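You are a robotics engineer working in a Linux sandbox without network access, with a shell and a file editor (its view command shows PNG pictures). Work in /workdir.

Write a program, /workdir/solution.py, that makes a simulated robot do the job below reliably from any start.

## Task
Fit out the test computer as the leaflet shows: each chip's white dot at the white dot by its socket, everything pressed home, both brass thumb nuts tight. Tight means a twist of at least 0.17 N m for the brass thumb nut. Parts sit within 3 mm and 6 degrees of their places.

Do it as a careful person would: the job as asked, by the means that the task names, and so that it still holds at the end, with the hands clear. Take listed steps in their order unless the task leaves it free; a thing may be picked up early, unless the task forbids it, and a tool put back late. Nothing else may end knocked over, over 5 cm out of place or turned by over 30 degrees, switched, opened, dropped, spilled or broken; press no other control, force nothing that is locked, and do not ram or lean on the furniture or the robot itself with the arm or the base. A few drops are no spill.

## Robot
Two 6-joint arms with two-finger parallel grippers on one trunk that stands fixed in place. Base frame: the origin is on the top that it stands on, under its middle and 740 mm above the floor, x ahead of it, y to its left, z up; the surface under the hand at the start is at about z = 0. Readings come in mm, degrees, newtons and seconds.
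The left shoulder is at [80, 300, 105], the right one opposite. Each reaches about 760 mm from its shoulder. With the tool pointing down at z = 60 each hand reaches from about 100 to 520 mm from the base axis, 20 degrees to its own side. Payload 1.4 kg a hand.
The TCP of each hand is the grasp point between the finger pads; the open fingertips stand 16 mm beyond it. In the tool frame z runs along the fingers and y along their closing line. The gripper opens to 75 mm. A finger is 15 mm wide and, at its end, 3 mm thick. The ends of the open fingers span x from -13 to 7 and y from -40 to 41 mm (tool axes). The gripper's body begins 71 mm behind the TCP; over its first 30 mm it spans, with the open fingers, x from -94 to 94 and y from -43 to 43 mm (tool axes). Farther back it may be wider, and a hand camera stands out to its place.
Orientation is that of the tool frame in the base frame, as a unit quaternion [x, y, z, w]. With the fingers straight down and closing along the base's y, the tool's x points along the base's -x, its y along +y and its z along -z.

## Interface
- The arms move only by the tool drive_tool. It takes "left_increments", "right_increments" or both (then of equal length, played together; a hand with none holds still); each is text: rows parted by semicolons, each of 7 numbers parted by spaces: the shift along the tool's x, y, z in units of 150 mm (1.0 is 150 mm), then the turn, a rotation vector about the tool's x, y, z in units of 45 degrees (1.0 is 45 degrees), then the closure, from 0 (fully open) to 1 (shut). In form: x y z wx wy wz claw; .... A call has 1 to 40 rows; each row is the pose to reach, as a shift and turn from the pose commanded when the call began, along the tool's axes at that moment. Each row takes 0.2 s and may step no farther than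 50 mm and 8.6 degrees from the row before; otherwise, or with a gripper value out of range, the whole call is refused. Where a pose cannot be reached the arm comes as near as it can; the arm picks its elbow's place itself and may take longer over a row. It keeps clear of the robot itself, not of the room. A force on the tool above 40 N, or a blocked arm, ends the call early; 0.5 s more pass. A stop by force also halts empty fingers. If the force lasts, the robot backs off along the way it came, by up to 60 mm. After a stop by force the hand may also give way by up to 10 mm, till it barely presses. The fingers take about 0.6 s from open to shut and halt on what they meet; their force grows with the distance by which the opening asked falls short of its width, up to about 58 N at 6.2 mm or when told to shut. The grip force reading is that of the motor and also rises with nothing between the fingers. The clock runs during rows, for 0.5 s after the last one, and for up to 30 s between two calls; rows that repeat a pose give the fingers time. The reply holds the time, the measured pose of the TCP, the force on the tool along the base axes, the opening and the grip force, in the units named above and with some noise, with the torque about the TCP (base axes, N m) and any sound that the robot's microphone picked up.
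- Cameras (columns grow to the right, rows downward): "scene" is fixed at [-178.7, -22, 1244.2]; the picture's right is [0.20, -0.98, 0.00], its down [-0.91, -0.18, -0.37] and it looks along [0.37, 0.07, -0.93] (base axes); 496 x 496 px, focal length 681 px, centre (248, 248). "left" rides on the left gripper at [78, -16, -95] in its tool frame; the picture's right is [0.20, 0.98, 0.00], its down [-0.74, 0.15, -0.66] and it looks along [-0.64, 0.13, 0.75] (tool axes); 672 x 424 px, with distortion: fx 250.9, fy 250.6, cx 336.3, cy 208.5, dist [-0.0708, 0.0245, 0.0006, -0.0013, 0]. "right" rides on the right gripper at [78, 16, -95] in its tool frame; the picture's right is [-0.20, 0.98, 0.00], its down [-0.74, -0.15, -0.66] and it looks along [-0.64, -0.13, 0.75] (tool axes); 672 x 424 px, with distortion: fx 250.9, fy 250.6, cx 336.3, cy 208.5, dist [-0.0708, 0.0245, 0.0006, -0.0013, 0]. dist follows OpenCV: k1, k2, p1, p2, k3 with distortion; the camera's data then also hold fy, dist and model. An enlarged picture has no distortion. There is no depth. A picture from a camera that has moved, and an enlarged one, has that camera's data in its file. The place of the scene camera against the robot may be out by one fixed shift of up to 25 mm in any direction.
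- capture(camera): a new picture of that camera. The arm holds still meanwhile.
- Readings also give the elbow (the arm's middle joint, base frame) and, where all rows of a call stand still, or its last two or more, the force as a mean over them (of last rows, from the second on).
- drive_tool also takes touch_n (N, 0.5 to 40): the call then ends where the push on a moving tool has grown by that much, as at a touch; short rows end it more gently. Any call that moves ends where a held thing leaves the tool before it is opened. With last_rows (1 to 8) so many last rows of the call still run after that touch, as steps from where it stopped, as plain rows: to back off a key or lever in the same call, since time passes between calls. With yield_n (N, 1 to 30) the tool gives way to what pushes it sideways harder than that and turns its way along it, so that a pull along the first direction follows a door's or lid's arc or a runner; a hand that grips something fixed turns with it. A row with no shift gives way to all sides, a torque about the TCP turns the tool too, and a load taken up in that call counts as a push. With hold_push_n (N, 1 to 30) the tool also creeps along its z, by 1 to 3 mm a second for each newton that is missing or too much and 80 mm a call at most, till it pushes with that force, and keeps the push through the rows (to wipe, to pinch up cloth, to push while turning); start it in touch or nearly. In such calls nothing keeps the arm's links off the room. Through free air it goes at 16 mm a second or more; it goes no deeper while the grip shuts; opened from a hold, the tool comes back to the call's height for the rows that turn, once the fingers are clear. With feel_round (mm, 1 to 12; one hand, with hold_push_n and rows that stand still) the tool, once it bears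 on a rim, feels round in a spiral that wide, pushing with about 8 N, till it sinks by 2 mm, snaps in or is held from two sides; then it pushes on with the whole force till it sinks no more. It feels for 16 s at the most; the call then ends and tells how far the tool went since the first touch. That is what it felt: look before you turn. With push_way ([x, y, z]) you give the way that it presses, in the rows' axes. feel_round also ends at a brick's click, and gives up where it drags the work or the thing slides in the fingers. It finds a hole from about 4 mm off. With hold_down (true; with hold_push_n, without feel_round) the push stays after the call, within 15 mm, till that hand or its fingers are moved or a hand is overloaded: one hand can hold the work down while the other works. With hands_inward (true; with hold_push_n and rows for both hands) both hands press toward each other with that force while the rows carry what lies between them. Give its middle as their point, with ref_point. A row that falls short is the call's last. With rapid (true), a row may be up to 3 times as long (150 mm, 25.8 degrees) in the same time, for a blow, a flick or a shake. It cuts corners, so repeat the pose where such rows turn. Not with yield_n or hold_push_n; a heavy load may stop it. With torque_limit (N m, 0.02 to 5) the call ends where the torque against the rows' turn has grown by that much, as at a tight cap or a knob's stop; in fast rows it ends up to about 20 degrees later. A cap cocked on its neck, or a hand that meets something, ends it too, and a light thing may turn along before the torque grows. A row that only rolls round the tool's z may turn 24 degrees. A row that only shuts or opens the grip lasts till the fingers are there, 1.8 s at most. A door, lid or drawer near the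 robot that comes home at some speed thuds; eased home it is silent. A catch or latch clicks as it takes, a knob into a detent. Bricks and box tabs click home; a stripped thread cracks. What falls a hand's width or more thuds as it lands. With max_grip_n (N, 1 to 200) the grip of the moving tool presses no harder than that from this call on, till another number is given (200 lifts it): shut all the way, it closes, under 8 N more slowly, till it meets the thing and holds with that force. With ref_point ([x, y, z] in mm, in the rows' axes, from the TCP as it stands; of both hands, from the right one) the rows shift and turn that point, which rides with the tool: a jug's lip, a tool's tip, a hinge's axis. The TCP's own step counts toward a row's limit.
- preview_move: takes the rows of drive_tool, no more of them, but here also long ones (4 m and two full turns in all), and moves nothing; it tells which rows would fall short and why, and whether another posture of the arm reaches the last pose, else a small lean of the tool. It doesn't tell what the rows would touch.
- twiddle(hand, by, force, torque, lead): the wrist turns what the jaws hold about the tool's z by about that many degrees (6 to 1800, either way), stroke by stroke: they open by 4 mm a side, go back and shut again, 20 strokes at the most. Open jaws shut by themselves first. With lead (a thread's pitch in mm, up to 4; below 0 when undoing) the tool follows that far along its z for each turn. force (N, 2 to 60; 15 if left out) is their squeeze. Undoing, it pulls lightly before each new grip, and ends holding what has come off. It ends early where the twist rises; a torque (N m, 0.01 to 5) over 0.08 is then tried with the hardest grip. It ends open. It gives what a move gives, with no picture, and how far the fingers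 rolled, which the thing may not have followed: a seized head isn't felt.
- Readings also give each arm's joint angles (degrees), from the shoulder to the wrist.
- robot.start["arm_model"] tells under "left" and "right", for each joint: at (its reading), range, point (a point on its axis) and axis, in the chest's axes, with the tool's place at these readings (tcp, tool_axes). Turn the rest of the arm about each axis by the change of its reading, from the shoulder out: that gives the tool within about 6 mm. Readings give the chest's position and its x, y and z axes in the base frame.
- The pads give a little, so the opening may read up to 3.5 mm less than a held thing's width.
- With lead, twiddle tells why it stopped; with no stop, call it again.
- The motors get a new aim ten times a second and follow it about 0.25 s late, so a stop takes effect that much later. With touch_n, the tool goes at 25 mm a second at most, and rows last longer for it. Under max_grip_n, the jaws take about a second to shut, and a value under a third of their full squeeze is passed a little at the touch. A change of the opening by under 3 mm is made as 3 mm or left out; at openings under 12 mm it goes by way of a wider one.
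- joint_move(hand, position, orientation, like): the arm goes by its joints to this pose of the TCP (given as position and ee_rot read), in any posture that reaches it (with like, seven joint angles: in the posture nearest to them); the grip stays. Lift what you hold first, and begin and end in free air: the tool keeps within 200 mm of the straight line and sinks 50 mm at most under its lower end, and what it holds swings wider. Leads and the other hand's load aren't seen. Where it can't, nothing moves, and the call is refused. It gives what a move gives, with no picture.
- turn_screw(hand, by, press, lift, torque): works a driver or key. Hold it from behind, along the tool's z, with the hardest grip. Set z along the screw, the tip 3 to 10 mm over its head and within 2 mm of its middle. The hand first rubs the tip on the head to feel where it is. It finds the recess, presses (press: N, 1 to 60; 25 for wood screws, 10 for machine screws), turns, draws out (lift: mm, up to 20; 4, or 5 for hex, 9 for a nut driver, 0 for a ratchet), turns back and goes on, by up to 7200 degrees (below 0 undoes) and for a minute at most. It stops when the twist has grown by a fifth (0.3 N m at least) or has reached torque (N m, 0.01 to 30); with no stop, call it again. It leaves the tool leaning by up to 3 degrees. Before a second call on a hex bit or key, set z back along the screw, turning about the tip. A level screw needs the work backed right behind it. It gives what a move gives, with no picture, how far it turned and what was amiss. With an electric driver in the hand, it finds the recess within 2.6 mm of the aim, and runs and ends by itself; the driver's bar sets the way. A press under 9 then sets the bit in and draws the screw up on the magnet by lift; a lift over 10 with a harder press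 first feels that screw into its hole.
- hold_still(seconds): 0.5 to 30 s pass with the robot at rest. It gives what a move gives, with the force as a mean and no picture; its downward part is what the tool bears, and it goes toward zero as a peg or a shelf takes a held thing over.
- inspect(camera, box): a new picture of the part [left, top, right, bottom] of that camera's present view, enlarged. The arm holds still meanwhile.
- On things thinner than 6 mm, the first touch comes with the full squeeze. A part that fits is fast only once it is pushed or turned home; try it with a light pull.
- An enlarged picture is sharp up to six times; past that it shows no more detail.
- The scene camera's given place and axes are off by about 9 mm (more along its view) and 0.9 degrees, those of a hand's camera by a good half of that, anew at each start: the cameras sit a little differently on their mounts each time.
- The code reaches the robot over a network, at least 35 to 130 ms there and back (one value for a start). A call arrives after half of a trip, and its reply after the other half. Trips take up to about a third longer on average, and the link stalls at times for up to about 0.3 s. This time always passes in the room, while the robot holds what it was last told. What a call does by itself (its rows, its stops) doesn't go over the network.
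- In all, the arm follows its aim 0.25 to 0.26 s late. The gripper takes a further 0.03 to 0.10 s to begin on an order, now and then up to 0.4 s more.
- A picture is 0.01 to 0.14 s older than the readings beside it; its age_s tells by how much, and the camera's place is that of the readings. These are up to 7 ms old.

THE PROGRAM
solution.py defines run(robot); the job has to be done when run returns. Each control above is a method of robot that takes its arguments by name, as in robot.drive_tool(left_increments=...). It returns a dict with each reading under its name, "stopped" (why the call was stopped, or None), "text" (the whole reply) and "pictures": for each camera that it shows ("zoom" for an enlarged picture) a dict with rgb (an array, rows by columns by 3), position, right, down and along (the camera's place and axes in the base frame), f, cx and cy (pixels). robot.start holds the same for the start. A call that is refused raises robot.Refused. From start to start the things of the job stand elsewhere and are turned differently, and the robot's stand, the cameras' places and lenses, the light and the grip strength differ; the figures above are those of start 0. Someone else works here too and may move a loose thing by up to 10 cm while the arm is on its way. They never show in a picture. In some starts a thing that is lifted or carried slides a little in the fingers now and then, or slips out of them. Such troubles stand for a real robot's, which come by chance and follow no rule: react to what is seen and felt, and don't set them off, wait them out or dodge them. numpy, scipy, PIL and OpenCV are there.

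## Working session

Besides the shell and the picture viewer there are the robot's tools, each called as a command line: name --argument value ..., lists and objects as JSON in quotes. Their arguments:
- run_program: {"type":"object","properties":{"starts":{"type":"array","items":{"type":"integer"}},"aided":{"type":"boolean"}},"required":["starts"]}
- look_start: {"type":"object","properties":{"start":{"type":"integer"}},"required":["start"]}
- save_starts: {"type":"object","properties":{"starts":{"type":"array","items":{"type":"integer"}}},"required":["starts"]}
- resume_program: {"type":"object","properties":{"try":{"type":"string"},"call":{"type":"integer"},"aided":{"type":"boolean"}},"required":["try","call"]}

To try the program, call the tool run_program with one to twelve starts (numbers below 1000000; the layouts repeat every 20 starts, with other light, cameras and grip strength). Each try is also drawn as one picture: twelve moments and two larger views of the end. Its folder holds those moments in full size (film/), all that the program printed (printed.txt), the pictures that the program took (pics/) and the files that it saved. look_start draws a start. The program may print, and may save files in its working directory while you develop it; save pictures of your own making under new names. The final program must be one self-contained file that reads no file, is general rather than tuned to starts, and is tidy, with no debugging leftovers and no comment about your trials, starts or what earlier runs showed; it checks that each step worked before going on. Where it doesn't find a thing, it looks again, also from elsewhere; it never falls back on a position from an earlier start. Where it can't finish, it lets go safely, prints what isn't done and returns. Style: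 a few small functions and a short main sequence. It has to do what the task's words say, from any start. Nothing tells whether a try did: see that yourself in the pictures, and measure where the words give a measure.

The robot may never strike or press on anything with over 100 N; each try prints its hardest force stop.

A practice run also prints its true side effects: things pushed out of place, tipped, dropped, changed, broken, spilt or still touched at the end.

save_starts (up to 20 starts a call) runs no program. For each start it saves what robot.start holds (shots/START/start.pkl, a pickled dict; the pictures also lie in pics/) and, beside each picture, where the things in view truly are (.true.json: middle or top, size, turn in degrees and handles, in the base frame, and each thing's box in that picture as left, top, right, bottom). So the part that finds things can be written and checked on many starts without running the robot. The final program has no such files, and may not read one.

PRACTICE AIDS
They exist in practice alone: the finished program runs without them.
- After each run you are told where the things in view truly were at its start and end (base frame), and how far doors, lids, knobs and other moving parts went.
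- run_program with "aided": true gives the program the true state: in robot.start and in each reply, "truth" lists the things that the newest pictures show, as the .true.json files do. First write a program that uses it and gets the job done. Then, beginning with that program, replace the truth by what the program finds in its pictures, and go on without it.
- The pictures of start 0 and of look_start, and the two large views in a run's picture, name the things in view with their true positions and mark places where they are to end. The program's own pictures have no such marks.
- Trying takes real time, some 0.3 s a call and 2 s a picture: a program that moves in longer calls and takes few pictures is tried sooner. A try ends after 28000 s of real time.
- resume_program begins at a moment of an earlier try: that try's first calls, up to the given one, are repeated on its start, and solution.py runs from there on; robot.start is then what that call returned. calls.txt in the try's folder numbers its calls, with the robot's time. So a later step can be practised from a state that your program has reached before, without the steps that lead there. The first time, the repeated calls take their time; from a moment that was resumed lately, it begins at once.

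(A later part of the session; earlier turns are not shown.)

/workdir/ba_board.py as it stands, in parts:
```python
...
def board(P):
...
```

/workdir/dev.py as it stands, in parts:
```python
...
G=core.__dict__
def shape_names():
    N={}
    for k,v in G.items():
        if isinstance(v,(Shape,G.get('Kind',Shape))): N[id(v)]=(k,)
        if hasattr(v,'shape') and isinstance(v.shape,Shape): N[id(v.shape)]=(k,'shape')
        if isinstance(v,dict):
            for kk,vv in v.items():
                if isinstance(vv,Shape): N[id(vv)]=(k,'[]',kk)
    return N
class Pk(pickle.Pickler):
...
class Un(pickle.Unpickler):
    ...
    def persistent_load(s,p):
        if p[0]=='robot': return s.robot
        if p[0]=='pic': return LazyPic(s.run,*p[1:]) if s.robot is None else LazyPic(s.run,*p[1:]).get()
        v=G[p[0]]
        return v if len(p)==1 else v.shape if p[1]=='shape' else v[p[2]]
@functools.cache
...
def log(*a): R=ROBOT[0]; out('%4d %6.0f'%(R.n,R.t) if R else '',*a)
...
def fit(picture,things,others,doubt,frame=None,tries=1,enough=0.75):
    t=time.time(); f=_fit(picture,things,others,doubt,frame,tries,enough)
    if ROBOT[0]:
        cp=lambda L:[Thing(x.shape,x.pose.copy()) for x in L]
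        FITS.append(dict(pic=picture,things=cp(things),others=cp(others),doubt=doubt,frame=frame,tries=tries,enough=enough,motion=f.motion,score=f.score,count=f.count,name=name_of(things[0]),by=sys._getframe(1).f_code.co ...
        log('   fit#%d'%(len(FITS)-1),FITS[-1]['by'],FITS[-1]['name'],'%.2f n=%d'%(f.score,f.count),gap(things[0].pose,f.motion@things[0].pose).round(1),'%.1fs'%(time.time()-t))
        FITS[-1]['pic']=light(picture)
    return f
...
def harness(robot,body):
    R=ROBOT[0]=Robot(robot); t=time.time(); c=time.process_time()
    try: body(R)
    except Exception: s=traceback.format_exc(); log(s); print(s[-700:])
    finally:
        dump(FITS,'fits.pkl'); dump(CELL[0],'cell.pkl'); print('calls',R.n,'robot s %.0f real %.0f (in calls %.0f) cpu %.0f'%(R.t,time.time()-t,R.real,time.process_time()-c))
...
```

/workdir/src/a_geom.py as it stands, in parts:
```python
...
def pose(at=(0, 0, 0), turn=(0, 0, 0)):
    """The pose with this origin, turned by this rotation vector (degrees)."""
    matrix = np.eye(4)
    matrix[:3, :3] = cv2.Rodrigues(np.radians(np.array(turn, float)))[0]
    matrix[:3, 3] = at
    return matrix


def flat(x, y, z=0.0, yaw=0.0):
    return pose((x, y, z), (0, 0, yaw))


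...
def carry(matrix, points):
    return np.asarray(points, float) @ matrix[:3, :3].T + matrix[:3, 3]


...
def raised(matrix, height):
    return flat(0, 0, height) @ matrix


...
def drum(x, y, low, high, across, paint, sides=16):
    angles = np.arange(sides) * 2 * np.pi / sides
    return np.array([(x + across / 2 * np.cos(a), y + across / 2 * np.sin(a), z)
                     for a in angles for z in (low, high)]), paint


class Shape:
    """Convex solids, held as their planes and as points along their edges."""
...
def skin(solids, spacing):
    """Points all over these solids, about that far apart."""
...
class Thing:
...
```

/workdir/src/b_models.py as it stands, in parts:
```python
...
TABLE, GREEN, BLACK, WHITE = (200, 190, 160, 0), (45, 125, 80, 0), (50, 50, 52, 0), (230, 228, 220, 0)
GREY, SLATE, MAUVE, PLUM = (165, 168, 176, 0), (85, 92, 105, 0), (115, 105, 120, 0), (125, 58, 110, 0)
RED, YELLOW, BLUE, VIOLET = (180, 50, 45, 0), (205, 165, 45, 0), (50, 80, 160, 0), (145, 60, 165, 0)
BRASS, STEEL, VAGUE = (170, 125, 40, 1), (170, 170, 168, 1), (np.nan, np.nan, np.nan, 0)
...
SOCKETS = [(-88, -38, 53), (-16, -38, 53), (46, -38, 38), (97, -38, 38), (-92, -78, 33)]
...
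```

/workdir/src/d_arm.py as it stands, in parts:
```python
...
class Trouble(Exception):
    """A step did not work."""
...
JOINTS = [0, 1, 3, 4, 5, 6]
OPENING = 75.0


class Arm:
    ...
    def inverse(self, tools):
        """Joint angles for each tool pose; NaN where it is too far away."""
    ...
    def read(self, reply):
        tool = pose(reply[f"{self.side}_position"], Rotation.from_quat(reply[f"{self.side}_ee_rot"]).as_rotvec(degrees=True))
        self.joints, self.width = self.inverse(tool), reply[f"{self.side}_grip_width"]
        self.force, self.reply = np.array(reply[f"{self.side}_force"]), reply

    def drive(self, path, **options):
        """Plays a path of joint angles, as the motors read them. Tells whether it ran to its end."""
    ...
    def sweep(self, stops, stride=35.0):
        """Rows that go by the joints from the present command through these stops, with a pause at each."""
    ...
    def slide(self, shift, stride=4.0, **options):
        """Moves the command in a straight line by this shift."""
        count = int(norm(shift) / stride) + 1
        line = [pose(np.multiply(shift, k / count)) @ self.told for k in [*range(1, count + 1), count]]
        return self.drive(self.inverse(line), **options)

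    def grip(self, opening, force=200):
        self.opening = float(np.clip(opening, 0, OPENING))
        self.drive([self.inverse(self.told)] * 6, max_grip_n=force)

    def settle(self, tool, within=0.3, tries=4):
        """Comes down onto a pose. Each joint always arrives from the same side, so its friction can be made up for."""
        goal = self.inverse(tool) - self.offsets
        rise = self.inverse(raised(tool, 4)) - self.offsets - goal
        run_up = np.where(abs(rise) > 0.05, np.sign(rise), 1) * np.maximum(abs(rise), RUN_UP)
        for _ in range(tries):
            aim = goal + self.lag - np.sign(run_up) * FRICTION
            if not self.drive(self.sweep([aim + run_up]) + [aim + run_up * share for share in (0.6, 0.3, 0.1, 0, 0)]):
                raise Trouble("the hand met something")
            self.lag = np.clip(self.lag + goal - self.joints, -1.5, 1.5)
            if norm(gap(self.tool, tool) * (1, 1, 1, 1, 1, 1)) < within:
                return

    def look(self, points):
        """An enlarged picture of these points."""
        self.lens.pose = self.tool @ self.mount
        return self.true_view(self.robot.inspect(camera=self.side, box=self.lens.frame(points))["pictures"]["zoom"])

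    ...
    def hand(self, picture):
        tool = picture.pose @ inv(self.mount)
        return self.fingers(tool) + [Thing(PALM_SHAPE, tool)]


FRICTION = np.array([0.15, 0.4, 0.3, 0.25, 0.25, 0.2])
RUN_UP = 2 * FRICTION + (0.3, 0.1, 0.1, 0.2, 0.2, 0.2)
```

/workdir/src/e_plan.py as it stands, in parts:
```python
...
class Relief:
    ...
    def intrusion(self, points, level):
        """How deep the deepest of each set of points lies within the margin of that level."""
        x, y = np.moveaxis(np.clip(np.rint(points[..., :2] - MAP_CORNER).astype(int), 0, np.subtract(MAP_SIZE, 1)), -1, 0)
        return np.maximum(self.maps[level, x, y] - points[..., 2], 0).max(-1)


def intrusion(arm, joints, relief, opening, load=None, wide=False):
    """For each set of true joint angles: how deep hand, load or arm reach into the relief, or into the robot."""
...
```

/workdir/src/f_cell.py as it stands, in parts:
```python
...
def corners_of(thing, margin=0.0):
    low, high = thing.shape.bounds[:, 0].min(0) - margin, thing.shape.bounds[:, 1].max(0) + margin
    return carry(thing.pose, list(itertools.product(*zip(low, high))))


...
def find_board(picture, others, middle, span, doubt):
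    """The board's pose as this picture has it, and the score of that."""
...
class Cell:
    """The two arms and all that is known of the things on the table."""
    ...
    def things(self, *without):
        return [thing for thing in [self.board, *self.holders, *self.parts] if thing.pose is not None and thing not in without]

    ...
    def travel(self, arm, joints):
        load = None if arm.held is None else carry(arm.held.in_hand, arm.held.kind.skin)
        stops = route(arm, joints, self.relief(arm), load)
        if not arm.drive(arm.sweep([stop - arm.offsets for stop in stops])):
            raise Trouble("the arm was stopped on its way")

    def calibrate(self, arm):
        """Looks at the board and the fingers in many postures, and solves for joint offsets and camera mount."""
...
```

View /workdir/v/a.png

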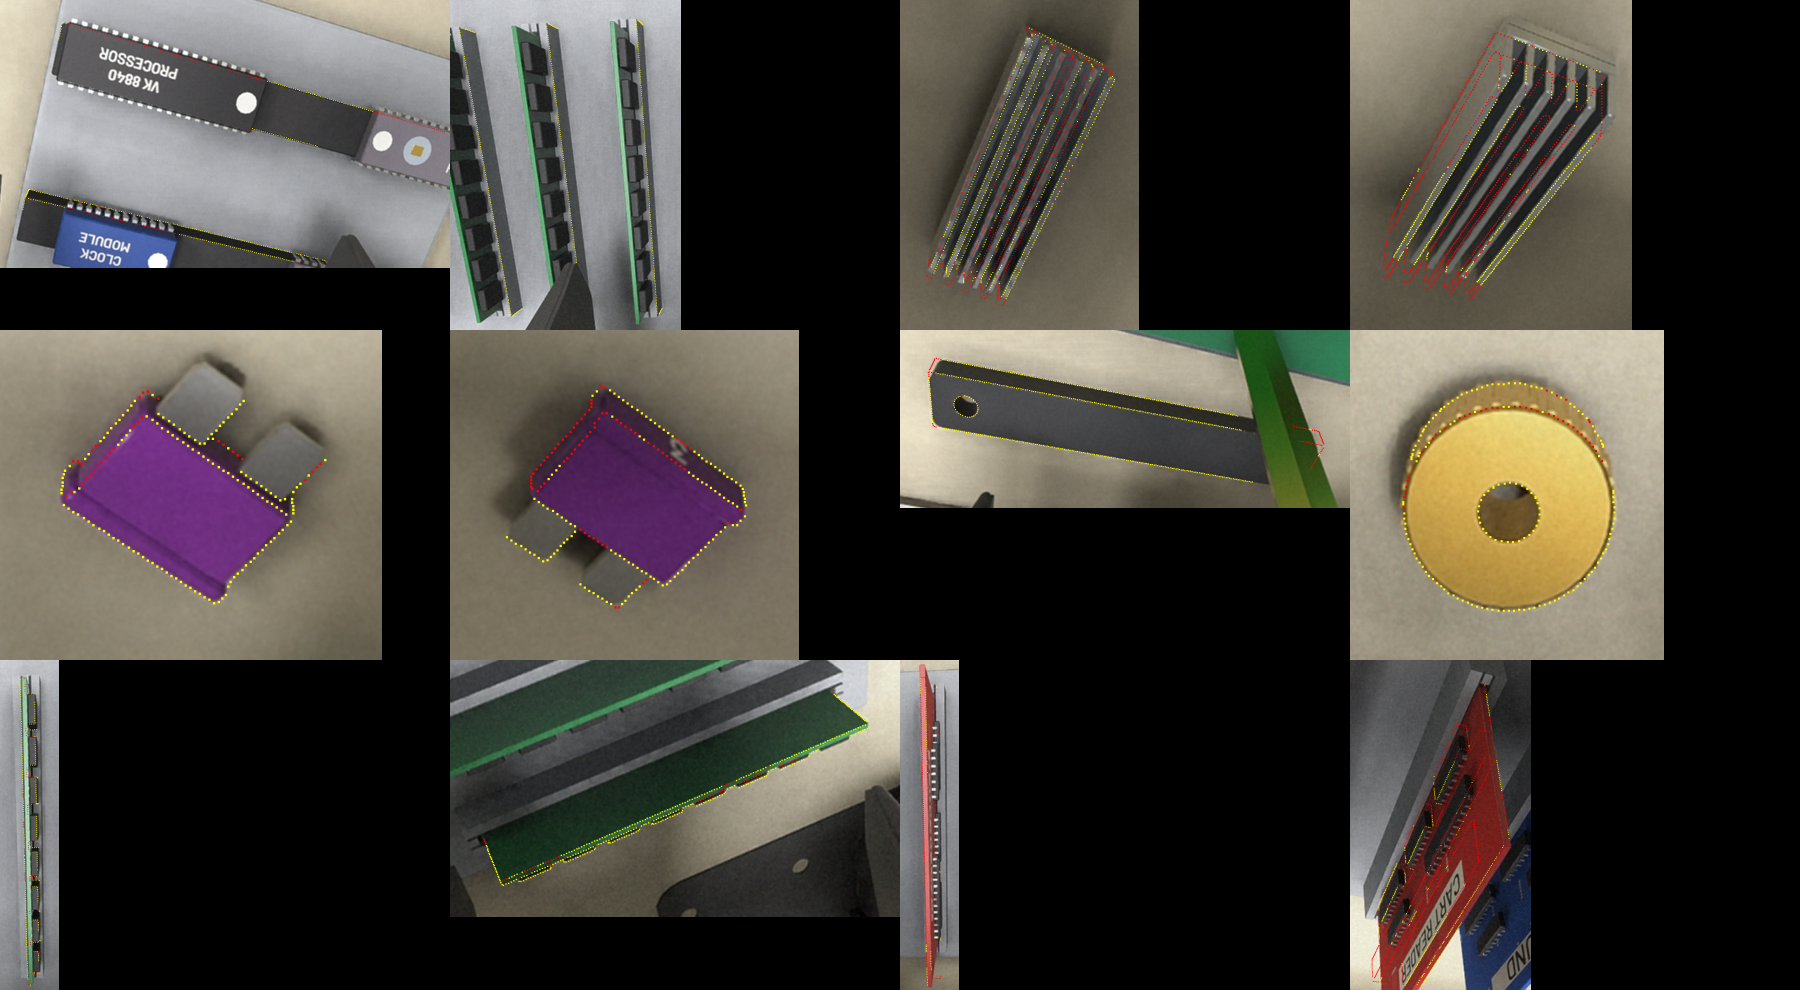

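```bash
cd /workdir; cat >> src/b_models.py <<'E'

TRAY = Shape([box(0, 0, 0, 4, 124, 201, GREY)] + [box(0, -71 + 45 * k, 4, 14, 120, 12.4, BLACK) for k in range(3)]
             + [box(x, 63, 4, 13, 22, 7, GREY) for x in (-28, 28)], 1.5)
RACK = Shape([box(0, 0, 0, 6, 124, 223, GREY)] + [box(0, -95 + 28 * k, 6, 15, 96, 8, GREY) for k in range(4)]
             + [box(0, 25 + 34 * k, 6, 21, 108, 10, GREY) for k in range(3)], 1.5)


@dataclass(eq=False)
class Kind:
    """A kind of part, standing upright on z = 0 with its length along x."""
    name: str
    solids: list
    width: float        # across, where it is gripped
    bite: float         # height of the fingertips when it is gripped
    depth: float        # how far it sinks into its seat
    offsets: tuple = (0,)
    turns: tuple = (0,)

    def __post_init__(self):
        self.shape, self.skin = Shape(self.solids, 0.7), skin(self.solids, 2.5)
        self.height = self.shape.bounds[:, 1, 2].max()


def chip(name, length, top, paint, *marks):
    solids = [box(0, 0, 3.8, top, length, 13.7, paint), drum(3.4 - length / 2, 0, top, top + 0.05, 5.2, WHITE), *marks]
    pins = [box(0, y, 0, 6, length - 1.5, 1, VAGUE) for y in (-7.4, 7.4)]
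    return Kind(name, solids + pins, 15.8, 2.5, 3.8, (0, -length / 5, length / 5))


def card(name, paint):
    chips = [box(x, -2.1, z - 4.4, z + 4.4, length, 2.6, VAGUE)
             for x, z, length in ((-28, 39, 32), (21, 39, 19), (-30, 23, 19), (-2, 23, 19), (28, 23, 24))]
    solids = [box(0, 0, 9, 68, 100, 1.6, paint), box(0, 0, 0, 9, 68, 1.6, VAGUE), box(-6.7, -0.8, 48.2, 61.7, 62, 0.1, WHITE)]
    return Kind(name, solids + chips, 1.6, 50, 8, (0, -15, 15, -30, 30))


PROCESSOR, VIDEO = chip("processor", 50.6, 7.6, BLACK), chip("video chip", 50.6, 7.6, PLUM)
ROM = chip("ROM", 35.3, 7.6, MAUVE, drum(-4.1, 0, 7.6, 7.65, 7.5, (165, 180, 190, 0)))
CLOCK = chip("clock chip", 30.2, 12.6, BLUE)
FUSE = Kind("fuse", [box(0, 0, 6.4, 16.7, 18, 4.1, VIOLET), box(0, 0, 16.7, 18.7, 19.1, 5.1, VIOLET)]
            + [box(x, 0, 0, 6.4, 5.4, 0.7, STEEL) for x in (-4.9, 4.9)], 5.1, 9, 6.4, turns=(0, 180))
SINK = Kind("heat sink", [box(0, 0, 0, 4.2, 54, 18.6, STEEL), box(0, 0, 4.2, 12.4, 53.4, 17, (45, 47, 50, 1))]
            + [box(0, 4.35 * k, 4.2, 13, 54, 1.2, STEEL) for k in range(-2, 3)], 18.6, 3, 2, (0, -10, 10), (0, 180))
MEMORY = Kind("memory module", [box(0, 0, 7, 24, 89, 1.3, GREEN), box(0, 0, 0, 7, 80, 1.3, VAGUE)]
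              + [box(10.64 * (k - 3.5), -1.9, 9.4, 22.4, 7.5, 2.5, BLACK) for k in range(8)], 3.8, 11, 6, (0, -15, 15))
CARDS = card("red card", RED), card("yellow card", YELLOW), card("blue card", BLUE)
BAR = Kind("clamp bar", [box(0, 0, 0, 7.8, 118, 18, BLACK)] + [drum(x, 0, 7.8, 7.85, 7, (90, 85, 70, 1)) for x in (-49, 49)],
           18, 1.5, 16, (0, -15, 15), (0, 180))
NUT = Kind("thumb nut", [drum(0, 0, 4.7, 13, 22, BRASS, 24), drum(0, 0, 0, 4.7, 11.4, BRASS), drum(0, 0, 13, 13.05, 6.4, (60, 45, 20, 1))],
           22, 4, 8, turns=tuple(range(0, 360, 15)))

# What goes where on the board, in the leaflet's order.
SEATS = ([(kind, flat(x, y, 14.9)) for kind, (x, y, _) in zip((PROCESSOR, VIDEO, ROM, ROM, CLOCK), SOCKETS)]
         + [(FUSE, flat(x, -76, 16.6)) for x in (-26, 16)] + [(SINK, flat(-16, -38, 20.5))]
         + [(MEMORY, flat(68, 14 + 24 * k, 15.8)) for k in (3, 2, 1, 0)]
         + [(kind, flat(-55, 72 - 26 * k, 17.4)) for k, kind in enumerate(CARDS)]
         + [(BAR, flat(-55, 46, 86, 90))] + [(NUT, flat(-55, y, 94)) for y in (95, -3)])


@dataclass(eq=False)
class Part:
    kind: Kind
    pose: np.ndarray
    in_hand: np.ndarray = None
    seated: bool = False

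    @property
    def shape(self):
        return self.kind.shape
E
python3 - <<'E'
s=open('/workdir/src/d_arm.py').read()
a=s.index("    def settle("); b=s.index("    def look(")
s=s[:a]+'''    def settle(self, tool, points=((0, 0, 16),), within=0.6, tries=5, rise=4):
        """Comes down onto a pose, again and again till these points of the tool are within so much of their places.

        Each joint always arrives from the same side, so that its friction can be made up for."""
        goal = self.inverse(tool) - self.offsets
        lifted = self.inverse(raised(tool, rise)) - self.offsets - goal
        side = np.where(abs(lifted) > 0.05, np.sign(lifted), 1)
        run_up = side * np.maximum(abs(lifted), 2 * FRICTION + 0.2)
        for attempt in range(tries):
            aim = goal + self.lag - side * FRICTION
            if not self.drive(self.sweep([aim + run_up]) + [aim + run_up * share for share in (0.6, 0.3, 0.1, 0, 0)]):
                raise Trouble("the hand met something")
            self.lag = np.clip(self.lag + 0.6 * (goal - self.joints), -1.5, 1.5)
            miss = carry(self.tool, points) - carry(tool, points)
            if norm(miss * (1, 1, 0.6), axis=1).max() < within * (1 + 0.1 * attempt):
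                return

'''+s[b:]
s=s[:s.index("\n\nFRICTION = ")].replace("OPENING = 75.0","OPENING = 75.0\nFRICTION = np.array([0.17, 0.3, 0.15, 0.15, 0.3, 0.2])")
open('/workdir/src/d_arm.py','w').write(s)
E
cat > src/g_handle.py <<'E'


# ---------------------------------------------------------------- picking and placing

def grips(kind):
    """Tool poses, in the part's frame, that take it across from above; with the width and a cost for each."""
    for turn, tilt, offset in itertools.product((0, 180), (0, 10, -10, 20, -20, 30, 40, 48), kind.offsets):
        tool = flat(0, 0, 0, turn) @ pose(turn=(0, 180 + tilt, 0))
        tips = carry(tool, [(7, 0, 16), (-5, 0, 16)])
        tool[:3, 3] = offset - carry(tool, (1, 0, 13))[0], 0, kind.bite - tips[:, 2].min()
        yield tool, kind.width, abs(tilt) / 10 + abs(offset) / 8


def hurdle(arm, tools, relief, opening, heights):
    """For each tool pose: a cost for nearing joint limits there and that high above; infinite where it can't be taken."""
    cost = np.zeros(len(tools))
    for height in heights:
        joints = arm.inverse(raised(tools, height))
        slack = arm.slack(joints)
        cost = np.maximum(cost, np.where(slack > 2, 8 / np.maximum(slack, 2), np.inf))
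        rows = np.flatnonzero(np.isfinite(cost))
        if len(rows):
            cost[rows[intrusion(arm, joints[rows], relief, opening) > 0.5]] = np.inf
    return cost


def plan(cell, part, seat):
    """The arm, the grip and the way round the seat with which the part is best carried there."""
    tools, widths, costs = (np.array(column) for column in zip(*grips(part.kind)))
    best = np.inf, None
    for arm in cell.arms:
        relief = cell.relief(arm, part)
        taking = costs + hurdle(arm, part.pose @ tools, relief, widths.max() + 10, (0, 12, 24)) + 2 * (not arm.calibrated)
        for turn in part.kind.turns:
            goal = seat @ flat(0, 0, 0, turn)
            total = taking + hurdle(arm, goal @ tools, relief, widths.max() + 6, np.array([-2, 3, 14]) + part.kind.depth)
            if total.min() < best[0]:
                best = total.min(), (arm, tools[total.argmin()], widths[total.argmin()], goal)
    return best[1]


def see_part(cell, arm, part, doubt, tries=8):
    picture = arm.look(corners_of(part, 2.5 * doubt[0]))
    found = fit(picture, [part], arm.hand(picture) + cell.things(part), doubt, flat(*part.pose[:3, 3]), tries)
    if found.score < 0.45:
        raise Trouble(f"the {part.kind.name} is not where it was")
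    part.pose = found.motion @ part.pose


def see_held(cell, arm, doubt, also=()):
    part = arm.held
    part.pose = arm.tool @ part.in_hand
    picture = arm.look([*corners_of(part, 4), *also])
    tool = picture.pose @ inv(arm.mount)
    part.pose = tool @ part.in_hand
    if len(also):
        found = fit(picture, [cell.board], arm.hand(picture) + cell.things(cell.board), (1.5, 1.5, 1.5, 0.4, 0.4, 0.4), picture.pose, 4)
        picture.pose = inv(found.motion) @ picture.pose
        tool = picture.pose @ inv(arm.mount)
        part.pose = tool @ part.in_hand
    found = fit(picture, [part], arm.hand(picture) + cell.things(part), doubt, tool @ flat(0, 0, 12), 6)
    part.pose = found.motion @ part.pose
    part.in_hand = inv(tool) @ part.pose
    return found.score


def pick(cell, arm, part, grip, width):
    arm.grip(width + 14)
    cell.travel(arm, arm.inverse(raised(part.pose @ grip, 24)))
    see_part(cell, arm, part, (4, 4, 1, 1, 1, 3))
    arm.settle(raised(part.pose @ grip, 12), tries=2)
    see_part(cell, arm, part, (1, 1, 0.7, 0.7, 0.7, 1))
    arm.settle(part.pose @ grip, within=0.7)
    arm.grip(0, 25)
    arm.held, part.in_hand = part, inv(grip)
    arm.slide((0, 0, 24))
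    see_held(cell, arm, (1.5, 0.4, 1.5, 1.5, 4, 1.5))


def line_up(cell, arm, seat, hover):
    part = arm.held
    goal = raised(seat, hover)
    around = carry(seat, list(itertools.product((-45, 45), (-30, 30), (0,))))
    cell.travel(arm, arm.inverse(raised(goal, 11) @ inv(part.in_hand)))
    for attempt in range(5):
        see_held(cell, arm, (0.5, 0.3, 0.5, 0.7, 1.5, 0.7), around)
        feet = corners_of(part)[::2]
        miss = carry(goal @ inv(part.pose), feet) - feet
        log("miss", gap(part.pose, goal), "in hand", gap(np.eye(4), part.in_hand))
        if norm(miss * (1, 1, 0.4), axis=1).max() < 0.6:
            return
        arm.settle(goal @ inv(part.pose) @ arm.tool, carry(part.in_hand @ inv(part.pose), feet), 0.45)
E
cat >> dev.py <<'E'
KINDS={'processor chip':PROCESSOR,'video chip':VIDEO,'test rom chip':ROM,'clock chip':CLOCK,'heat sink':SINK,'blade fuse':FUSE,'memory module':MEMORY,'red plug-in card':CARDS[0],'yellow plug-in card':CARDS[1],'blue plug-in card':CARDS[2],'card clamp bar':BAR,'brass thumb nut':NUT}
def setup6(robot,arms=('left',)):
    cell=Cell(robot); cell.board.pose=find_board(cell.scene,[],(300,100),450,(10,10,.3,.1,.1,4))[1]
    for arm in cell.arms:
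        if arm.side in arms:
            cell.calibrate(arm)
            if len(arms)>1: park(cell,arm)
    C=cell.board.pose@inv(flat(315,30,0,-90))@flat(0,2)
    cell.holders=[Thing(TRAY,C@flat(248,262,0,-93)@flat(6.5,23.7)),Thing(RACK,C@flat(240,-208,0,-89)@flat(2.5,0))]
    L=[(PROCESSOR,flat(203,226,11.6,-93)),(VIDEO,flat(295,262,11.6,87)),(ROM,flat(251,290,11.6,-93)),(ROM,flat(207,300,11.6,87)),(CLOCK,flat(248,222,11.6,-93)),(SINK,flat(459,330,0,49)),(BAR,flat(451,63,0,92)),(NUT,flat(456,-52)),(NUT,flat(434,-195))]
    L+=[(FUSE,flat(x,y,2.3,a)@pose(turn=(90,0,0))@flat(0,0,-9.4)) for x,y,a in ((151,112,65),(147,27,143))]+[(MEMORY,flat(146+28*k,-208,7.5,-89)) for k in range(4)]+[(CARDS[k],flat(x,-207,7.5,-89)) for k,x in ((0,266),(2,300),(1,334))]
    cell.parts=[Part(k,C@T) for k,T in L]; return cell
def park(cell,arm): cell.travel(arm,np.array([0,-20,85,70,90,0.]))
E
sed -i 's/^def shape_names():/def shape_names():\n    return _shape_names()\n@functools.cache\ndef _shape_names():/' dev.py
python3 - <<'E'
s=open('/workdir/dev.py').read()
s=s.replace("""        if isinstance(v,dict):
            for kk,vv in v.items():
                if isinstance(vv,Shape): N[id(vv)]=(k,'[]',kk)
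""","""        if k in('FINGERS','CARDS'):
            for kk,vv in (v.items() if isinstance(v,dict) else enumerate(v)):
                N[id(vv)]=(k,'[]',kk)
                if hasattr(vv,'shape'): N[id(vv.shape)]=(k,'[]s',kk)
""").replace("else v[p[2]]","else v[p[2]] if p[1]=='[]' else v[p[2]].shape")
open('/workdir/dev.py','w').write(s)
E
cat > solution.py <<'E'
import sys; sys.path.insert(0,'/workdir')
from dev import *
def body(robot):
    cell=setup6(robot)
    for pi,si in ((2,2),(1,1),(4,4),(0,0)):
        part=cell.parts[pi]; seat=cell.board.pose@SEATS[si][1]; arm,grip,w,seat=plan(cell,part,seat); log('PLAN',part.kind.name,arm.side,gap(np.eye(4),grip))
        pick(cell,arm,part,grip,w); log('width',arm.width,arm.reply['left_grasp_force'])
        line_up(cell,arm,seat,part.kind.depth+1.5); around=carry(seat, list(itertools.product((-45, 45), (-30, 30), (0,)))); z0=arm.tool
        for k in range(5):
            arm.slide((0,0,-2)); log('down',gap(z0,arm.tool),arm.force)
        see_held(cell,arm,(1,0.5,1.5,1,3,1),around); log('left',gap(part.pose,seat))
        arm.grip(w+8); arm.slide((0,0,25)); arm.held=None
        see_part(cell,arm,part,(1,1,1,1,1,1)); log('after',gap(part.pose,seat))
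def run(robot): harness(robot,body)
E
python3 -c "import dev"
```

```text
(no output)
```

run_program --starts '[6]'

```text
start 6: the program ran to its end; ended at 278 s after 160 calls; force stops 0; side effects: none; picture: runs/017_start6/film.png
truly, at the start (base frame, mm): card clamp bar middle [451.0, 63.0, 4.0], turned 2.0 degrees; processor chip middle [203.0, 226.0, 16.0], turned -93.0 degrees; video chip middle [295.0, 262.0, 16.0], turned 87.0 degrees; test rom chip middle [207.0, 300.0, 16.0], turned 87.0 degrees; test rom chip middle [251.0, 290.0, 16.0], turned -93.0 degrees; clock chip middle [248.0, 222.0, 18.0], turned -93.0 degrees; heat sink middle [459.0, 330.0, 6.0], turned 49.0 degrees; blade fuse middle [147.0, 27.0, 3.0], turned 143.0 degrees; blade fuse middle [151.0, 112.0, 3.0], turned 65.0 degrees; memory module middle [146.0, -208.0, 20.0], turned -89.0 degrees; memory module middle [174.0, -208.0, 20.0], turned -89.0 degrees; memory module middle [202.0, -208.0, 20.0], turned -89.0 degrees; memory module middle [230.0, -208.0, 20.0], turned -89.0 degrees; blue plug-in card middle [300.0, -207.0, 41.0], turned -89.0 degrees; yellow plug-in card middle [334.0, -207.0, 41.0], turned -89.0 degrees; red plug-in card middle [266.0, -207.0, 41.0], turned -89.0 degrees
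truly, at the end (base frame, mm): card clamp bar middle [451.0, 63.0, 4.0], turned 2.0 degrees; test rom chip middle [277.0, -17.0, 21.0], turned -89.0 degrees; clock chip middle [237.0, 121.0, 24.0], turned -90.0 degrees; heat sink middle [459.0, 330.0, 6.0], turned 49.0 degrees; blade fuse middle [147.0, 27.0, 3.0], turned 143.0 degrees; blade fuse middle [151.0, 112.0, 3.0], turned 65.0 degrees; memory module middle [146.0, -208.0, 20.0], turned -89.0 degrees; memory module middle [174.0, -208.0, 20.0], turned -89.0 degrees; memory module middle [202.0, -208.0, 20.0], turned -89.0 degrees; memory module middle [230.0, -208.0, 20.0], turned -89.0 degrees; blue plug-in card middle [300.0, -207.0, 41.0], turned -89.0 degrees; yellow plug-in card middle [334.0, -207.0, 41.0], turned -89.0 degrees; red plug-in card middle [266.0, -207.0, 41.0], turned -89.0 degrees; brass thumb nut middle [456.0, -52.0, 7.0], turned -144.0 degrees; brass thumb nut middle [434.0, -195.0, 7.0], turned -156.0 degrees; test computer board middle [315.0, 29.0, 51.0], turned -90.0 degrees
Traceback (most recent call last):
  File "/workdir/dev.py", line 88, in harness
    try: body(R)
         ~~~~^^^
  File "solution.py", line 13, in body
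    see_part(cell,arm,part,(1,1,1,1,1,1)); log('after',gap(part.pose,seat))
    ~~~~~~~~^^^^^^^^^^^^^^^^^^^^^^^^^^^^^
  File "/workdir/all.py", line 868, in see_part
core.Trouble: the clock chip is not where it was

calls 160 robot s 278 real 122 (in calls 108) cpu 14
```

```bash
cd /workdir; ls; wc -l src/*.py dev.py core.py solution.py; cat runs/017_start6/log.txt | cut -c1-220
```

```text
FY.pkl
__pycache__
ba.py
ba_board.py
ba_finger.py
boards.pkl
cal6.pkl
core.py
dev.py
kin.py
lab.py
mont.py
montage.py
o1.py
pics
runs
shots
solution.py
src
start0
t1.py
t10.py
t11.py
t12.py
t13.py
t2.py
t3.py
t4.py
t5.py
t6.py
t7.py
t8.py
t9.py
truths.py
v
x_views.py
  116 src/a_geom.py
  115 src/b_models.py
  216 src/c_vision.py
  150 src/d_arm.py
   97 src/e_plan.py
  128 src/f_cell.py
   92 src/g_handle.py
  113 dev.py
   32 core.py
   14 solution.py
 1073 total
   0      0    fit#0 find_board BOARD 0.76 n=430 [ 0.8 -2.3  0.  -0.  -0.   0.6] 0.1s
   3      5    fit#1 find_board BOARD 0.84 n=486 [-0.1 -1.6 -8.9  0.7 -0.7 -1.7] 0.1s
   3      5    fit#2 sight_board BOARD 0.79 n=510 [ 0.  -0.1 -0.   0.  -0.   0. ] 0.1s
   4      5    fit#3 sight_fingers FINGERS 0.79 n=250 [-1.9  7.2 -1.   0.2 -0.6 -0. ] 0.0s
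   7     16    fit#4 sight_board BOARD 0.82 n=603 [12.3 -1.9 16.7  2.7 -0.9 -0.9] 0.3s
   8     16    fit#5 sight_fingers FINGERS 0.63 n=207 [ 0.  -0.1 -0.9  0.1  0.1 -0.2] 0.4s
  11     27    fit#6 sight_board BOARD 0.79 n=666 [ 0.1 -2.2  0.2 -0.7  0.1 -0.1] 0.1s
  12     27    fit#7 sight_fingers FINGERS 0.80 n=266 [-0.1 -0.   0.1  0.1 -0.1 -0.2] 0.0s
  15     36    fit#8 sight_board BOARD 0.82 n=564 [ 1.2  2.7 -1.5  0.3 -0.4  0.3] 0.1s
  16     36    fit#9 sight_fingers FINGERS 0.88 n=201 [-0.1  0.   0.1 -0.1  0.1 -0. ] 0.0s
  18     40    fit#10 sight_board BOARD 0.74 n=538 [-2.7  3.6 -2.4 -0.1  0.1 -0.2] 0.1s
  20     43    fit#11 sight_board BOARD 0.79 n=608 [-0.  -0.2 -0.3  0.1 -0.   0.1] 0.1s
  22     47    fit#12 sight_board BOARD 0.83 n=690 [ 0.9  1.4 -1.4 -0.1  0.1  0.2] 0.1s
  24     49    fit#13 sight_board BOARD 0.86 n=820 [-2.1  2.4  0.8  0.2  0.4 -0.4] 0.1s
  26     53    fit#14 sight_board BOARD 0.83 n=620 [-1.3 -1.3 -1.5 -0.8  0.4  0.1] 0.1s
  26     53 PLAN ROM left [  1.    0.   18.5   0.  180.    0. ]
  29     61    fit#15 see_part ROM 0.79 n=145 [-1.2  1.7 -0.4  1.6 -0.2 -0. ] 0.0s
  32     65    fit#16 see_part ROM 0.80 n=145 [-0.3 -0.2  0.3  0.2 -0.  -0.1] 0.0s
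  36     72    fit#17 see_held ROM 0.79 n=145 [-0.2 -0.1  0.9  0.7  0.4 -0. ] 0.0s
  36     72 width 15.6 23.3
  38     77    fit#18 see_held BOARD 0.77 n=664 [ 0.4 -0.3  0.6 -0.2 -0.2  0. ] 0.1s
  38     77    fit#19 see_held ROM 0.83 n=137 [ 0.1 -0.   0.1 -0.4 -0.2  0.3] 0.0s
  38     77 miss [ -0.05  -1.48 -13.42   0.29   0.26  -0.12] in hand [   0.84   -0.13   17.54   -0.35 -179.69   -0.41]
  44     87    fit#20 see_held BOARD 0.78 n=615 [ 0.5 -0.3  0.2 -0.2 -0.1  0.1] 0.1s
  44     87    fit#21 see_held ROM 0.88 n=131 [ 0.   0.1  0.1  0.2 -0.   0. ] 0.0s
  44     87 miss [ 0.49 -1.44 -0.37 -0.35 -0.16 -0.12] in hand [   0.94   -0.13   17.45   -0.41 -179.46   -0.35]
  50     97    fit#22 see_held BOARD 0.75 n=614 [ 0.5 -0.6  0.3 -0.2 -0.1 -0. ] 0.3s
  50     97    fit#23 see_held ROM 0.86 n=134 [-0.   0.   0.1  0.  -0.1  0. ] 0.0s
  50     97 miss [-0.09  1.33 -0.21  0.31  0.09 -0.08] in hand [   0.95   -0.14   17.4    -0.43 -179.45   -0.21]
  56    107    fit#24 see_held BOARD 0.75 n=605 [ 0.7 -0.4  0.3 -0.2 -0.1 -0. ] 0.1s
  56    107    fit#25 see_held ROM 0.86 n=135 [ 0.   0.1  0.   0.1 -0.   0.1] 0.0s
  56    107 miss [ 0.58  1.67 -0.18  0.24 -0.1   0.21] in hand [   1.01   -0.14   17.36   -0.53 -179.34   -0.17]
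  62    117    fit#26 see_held BOARD 0.74 n=617 [ 0.3 -1.   0.1 -0.3 -0.2  0. ] 0.3s
  62    117    fit#27 see_held ROM 0.84 n=135 [-0.   0.   0.1 -0.  -0.1 -0.2] 0.0s
  62    117 miss [-0.38  0.07 -0.96  0.16  0.21  0.27] in hand [   1.02   -0.16   17.31   -0.29 -179.38    0.03]
  68    128 down [ 0.2  0.  -0.2 -0.  -0.  -0. ] [-1.1  0.5  1.4]
  69    129 down [ 0.2 -0.1 -0.2 -0.  -0.  -0. ] [ 0.1 -1.3  3.1]
  70    130 down [ 0.2 -0.1 -0.3 -0.  -0.  -0. ] [ 0.3 -1.3  3.3]
  71    131 down [ 0.1 -0.1 -0.4 -0.  -0.  -0. ] [ 1.4 -2.5  5.6]
  72    132 down [ 0.1 -0.1 -0.4 -0.  -0.  -0. ] [ 1.1 -2.9  6.8]
  73    132    fit#28 see_held BOARD 0.75 n=619 [ 0.4 -1.2 -0.2 -0.3 -0.   0.1] 0.3s
  73    132    fit#29 see_held ROM 0.84 n=133 [0.  0.1 0.2 0.1 0.  0.1] 0.0s
  73    132 left [ 0.57 -1.35 -4.54 -0.26  0.16  0.01]
  76    137    fit#30 see_part ROM 0.84 n=140 [ 0.5 -0.8  0.2  1.2 -0.   0.6] 0.0s
  76    137 after [ 0.04 -0.52 -4.73 -1.51  0.19 -0.62]
  76    137 PLAN video chip left [  1.    0.   18.5   0.  180.    0. ]
  79    147    fit#31 see_part video chip 0.81 n=111 [-2.7 -2.6 -0.9 -1.9 -0.  -1.2] 0.0s
  82    151    fit#32 see_part video chip 0.81 n=110 [-0.2  0.   0.  -0.1 -0.   0.2] 0.0s
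  87    160    fit#33 see_held video chip 0.78 n=104 [0.3 0.7 1.5 0.4 0.5 0.1] 0.0s
  87    160 width 15.6 23.3
  89    167    fit#34 see_held BOARD 0.85 n=558 [ 0.5 -0.2 -0.5 -0.2  0.   0.1] 0.1s
  89    167    fit#35 see_held video chip 0.74 n=86 [ 0.1 -0.1 -0.1 -0.1  0.1  0.2] 0.2s
  89    167 miss [ -0.21   0.34 -13.95  -0.03   0.14  -0.48] in hand [  0.24  -0.16  17.03   0.52 179.55  -0.76]
  95    177    fit#36 see_held BOARD 0.83 n=455 [-0.2 -1.  -1.  -0.1  0.2  0. ] 0.1s
  95    177    fit#37 see_held video chip 0.84 n=85 [ 0.  -0.1 -0.1 -0.  -0.  -0. ] 0.0s
  95    177 miss [-0.9  -0.3  -2.08  0.21  0.36 -0.03] in hand [  0.15  -0.14  17.11   0.52 179.52  -0.8 ]
 101    187    fit#38 see_held BOARD 0.82 n=440 [-0.3 -1.  -0.7 -0.2  0.2  0. ] 0.1s
 101    187    fit#39 see_held video chip 0.85 n=85 [ 0.  -0.1 -0.1 -0.1  0.   0. ] 0.0s
 101    187 miss [ 0.28 -1.04  0.4  -0.39 -0.06  0.04] in hand [  0.06  -0.11  17.17   0.57 179.43  -0.75]
 107    197    fit#40 see_held BOARD 0.83 n=424 [-0.5 -1.3 -0.8 -0.2  0.2 -0. ] 0.1s
 107    197    fit#41 see_held video chip 0.91 n=85 [-0.1 -0.1 -0.1 -0.1 -0.  -0.2] 0.0s
 107    197 miss [ 0.26 -0.92  0.54 -0.11 -0.14  0.07] in hand [ -0.01  -0.16  17.29   0.21 179.38  -0.8 ]
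 113    207    fit#42 see_held BOARD 0.83 n=441 [-0.5 -1.4 -0.8 -0.3  0.3 -0. ] 0.1s
 113    207    fit#43 see_held video chip 0.85 n=85 [ 0.1 -0.  -0.  -0.   0.   0.2] 0.0s
 113    207 miss [ 0.14 -0.85  0.57 -0.1  -0.17 -0.25] in hand [ -0.05  -0.08  17.33   0.53 179.34  -0.77]
 119    218 down [ 0.21  0.2  -0.1   0.   -0.    0.08] [ 0.3 -1.6  4.8]
 120    219 down [ 0.21  0.2  -0.2   0.   -0.    0.08] [ 1.  -1.8  4.9]
 121    220 down [ 0.31  0.3  -0.3   0.   -0.    0.08] [-0.1 -2.1  5.7]
 122    221 down [ 0.22  0.29 -0.37 -0.24 -0.08  0.08] [ 0.9 -1.6  6. ]
 123    222 down [ 0.12  0.19 -0.47 -0.24 -0.08  0.08] [ 0.8 -2.8  8.7]
 124    222    fit#44 see_held BOARD 0.82 n=433 [-0.5 -1.8 -1.1 -0.3  0.3 -0. ] 0.1s
 124    222    fit#45 see_held video chip 0.91 n=85 [ 0.  -0.1 -0.1 -0.1  0.1 -0. ] 0.0s
 124    222 left [ 0.27 -0.8  -4.51  0.17 -0.03  0.14]
 127    227    fit#46 see_part video chip 0.94 n=105 [ 0.1 -0.3 -0.5  1.8  0.2  0.2] 0.0s
 127    227 after [ 0.16 -0.48 -4.06 -1.65 -0.21 -0.04]
 127    227 PLAN clock chip left [  1.    0.   18.5   0.  180.    0. ]
 130    233    fit#47 see_part clock chip 0.70 n=196 [-1.1  0.8 -0.2  1.5 -0.1 -0.1] 0.3s
 133    237    fit#48 see_part clock chip 0.64 n=199 [-0.1 -0.3 -0.1  0.3  0.1 -0. ] 0.3s
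 140    250    fit#49 see_held clock chip 0.67 n=164 [-0.1 -1.4  0.3  0.   0.3 -0.2] 0.2s
 140    250 width 15.7 23.7
 142    252    fit#50 see_held BOARD 0.62 n=1044 [-1.6 -2.  -0.8 -0.   0.2 -0.2] 0.5s
 142    252    fit#51 see_held clock chip 0.46 n=163 [-0.   0.1  0.1  0.1  0.1 -0.1] 0.1s
 142    252 miss [ -1.32  -5.62 -12.12  -0.32   0.34   0.02] in hand [  -0.24   -0.02   18.13    0.42 -179.93   -0.55]
 148    263    fit#52 see_held BOARD 0.59 n=997 [-0.6 -1.2 -1.2  0.   0.2  0.1] 0.4s
 148    263    fit#53 see_held clock chip 0.52 n=163 [-0.   0.1  0.1  0.1 -0.1 -0.1] 0.1s
 148    263 miss [ 0.66  0.3   0.04 -0.11  0.15  0.27] in hand [  -0.14   -0.03   18.03    0.56 -179.85   -0.36]
 151    267    fit#54 see_held BOARD 0.58 n=983 [-0.7 -1.2 -1.1 -0.   0.2  0.1] 0.4s
 151    267    fit#55 see_held clock chip 0.49 n=164 [-0.   0.1  0.1  0.2 -0.   0. ] 0.1s
 151    267 miss [ 0.37 -0.11 -0.06 -0.15 -0.1   0.1 ] in hand [  -0.01   -0.05   17.96    0.51 -179.66   -0.36]
 152    269 down [-0.1   0.61 -1.12  0.16 -0.    0.  ] [-0.4 -0.6  1.3]
 153    270 down [-0.1   0.51 -1.22  0.16 -0.    0.  ] [-0.7 -0.2  3.3]
 154    271 down [-0.1  0.4 -1.2 -0.  -0.  -0. ] [-0.5  0.2  4.2]
 155    272 down [-0.2  0.4 -1.3 -0.  -0.  -0. ] [ 0.3 -1.5  7.6]
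 156    273 down [-0.2  0.3 -1.4 -0.  -0.  -0. ] [-0.4 -0.6  8.7]
 157    273    fit#56 see_held BOARD 0.59 n=981 [-0.7 -1.4 -1.3 -0.   0.2  0.1] 0.4s
 157    273    fit#57 see_held clock chip 0.51 n=162 [-0.1  0.1  0.3 -0.   0.  -0.2] 0.2s
 157    273 left [ 0.54 -0.98 -4.31 -0.32 -0.1   0.29]
 160    278    fit#58 see_part clock chip 0.44 n=185 [-0.8 -0.2 -0.1  0.6 -0.1  0.4] 0.3s
 160    278 Traceback (most recent call last):
  File "/workdir/dev.py", line 88, in harness
    try: body(R)
         ~~~~^^^
  File "solution.py", line 13, in body
    see_part(cell,arm,part,(1,1,1,1,1,1)); log('after',gap(part.pose,seat))
    ~~~~~~~~^^^^^^^^^^^^^^^^^^^^^^^^^^^^^
  File "/workdir/all.py", line 868, in see_part
core.Trouble: the clock chip is not where it was
```

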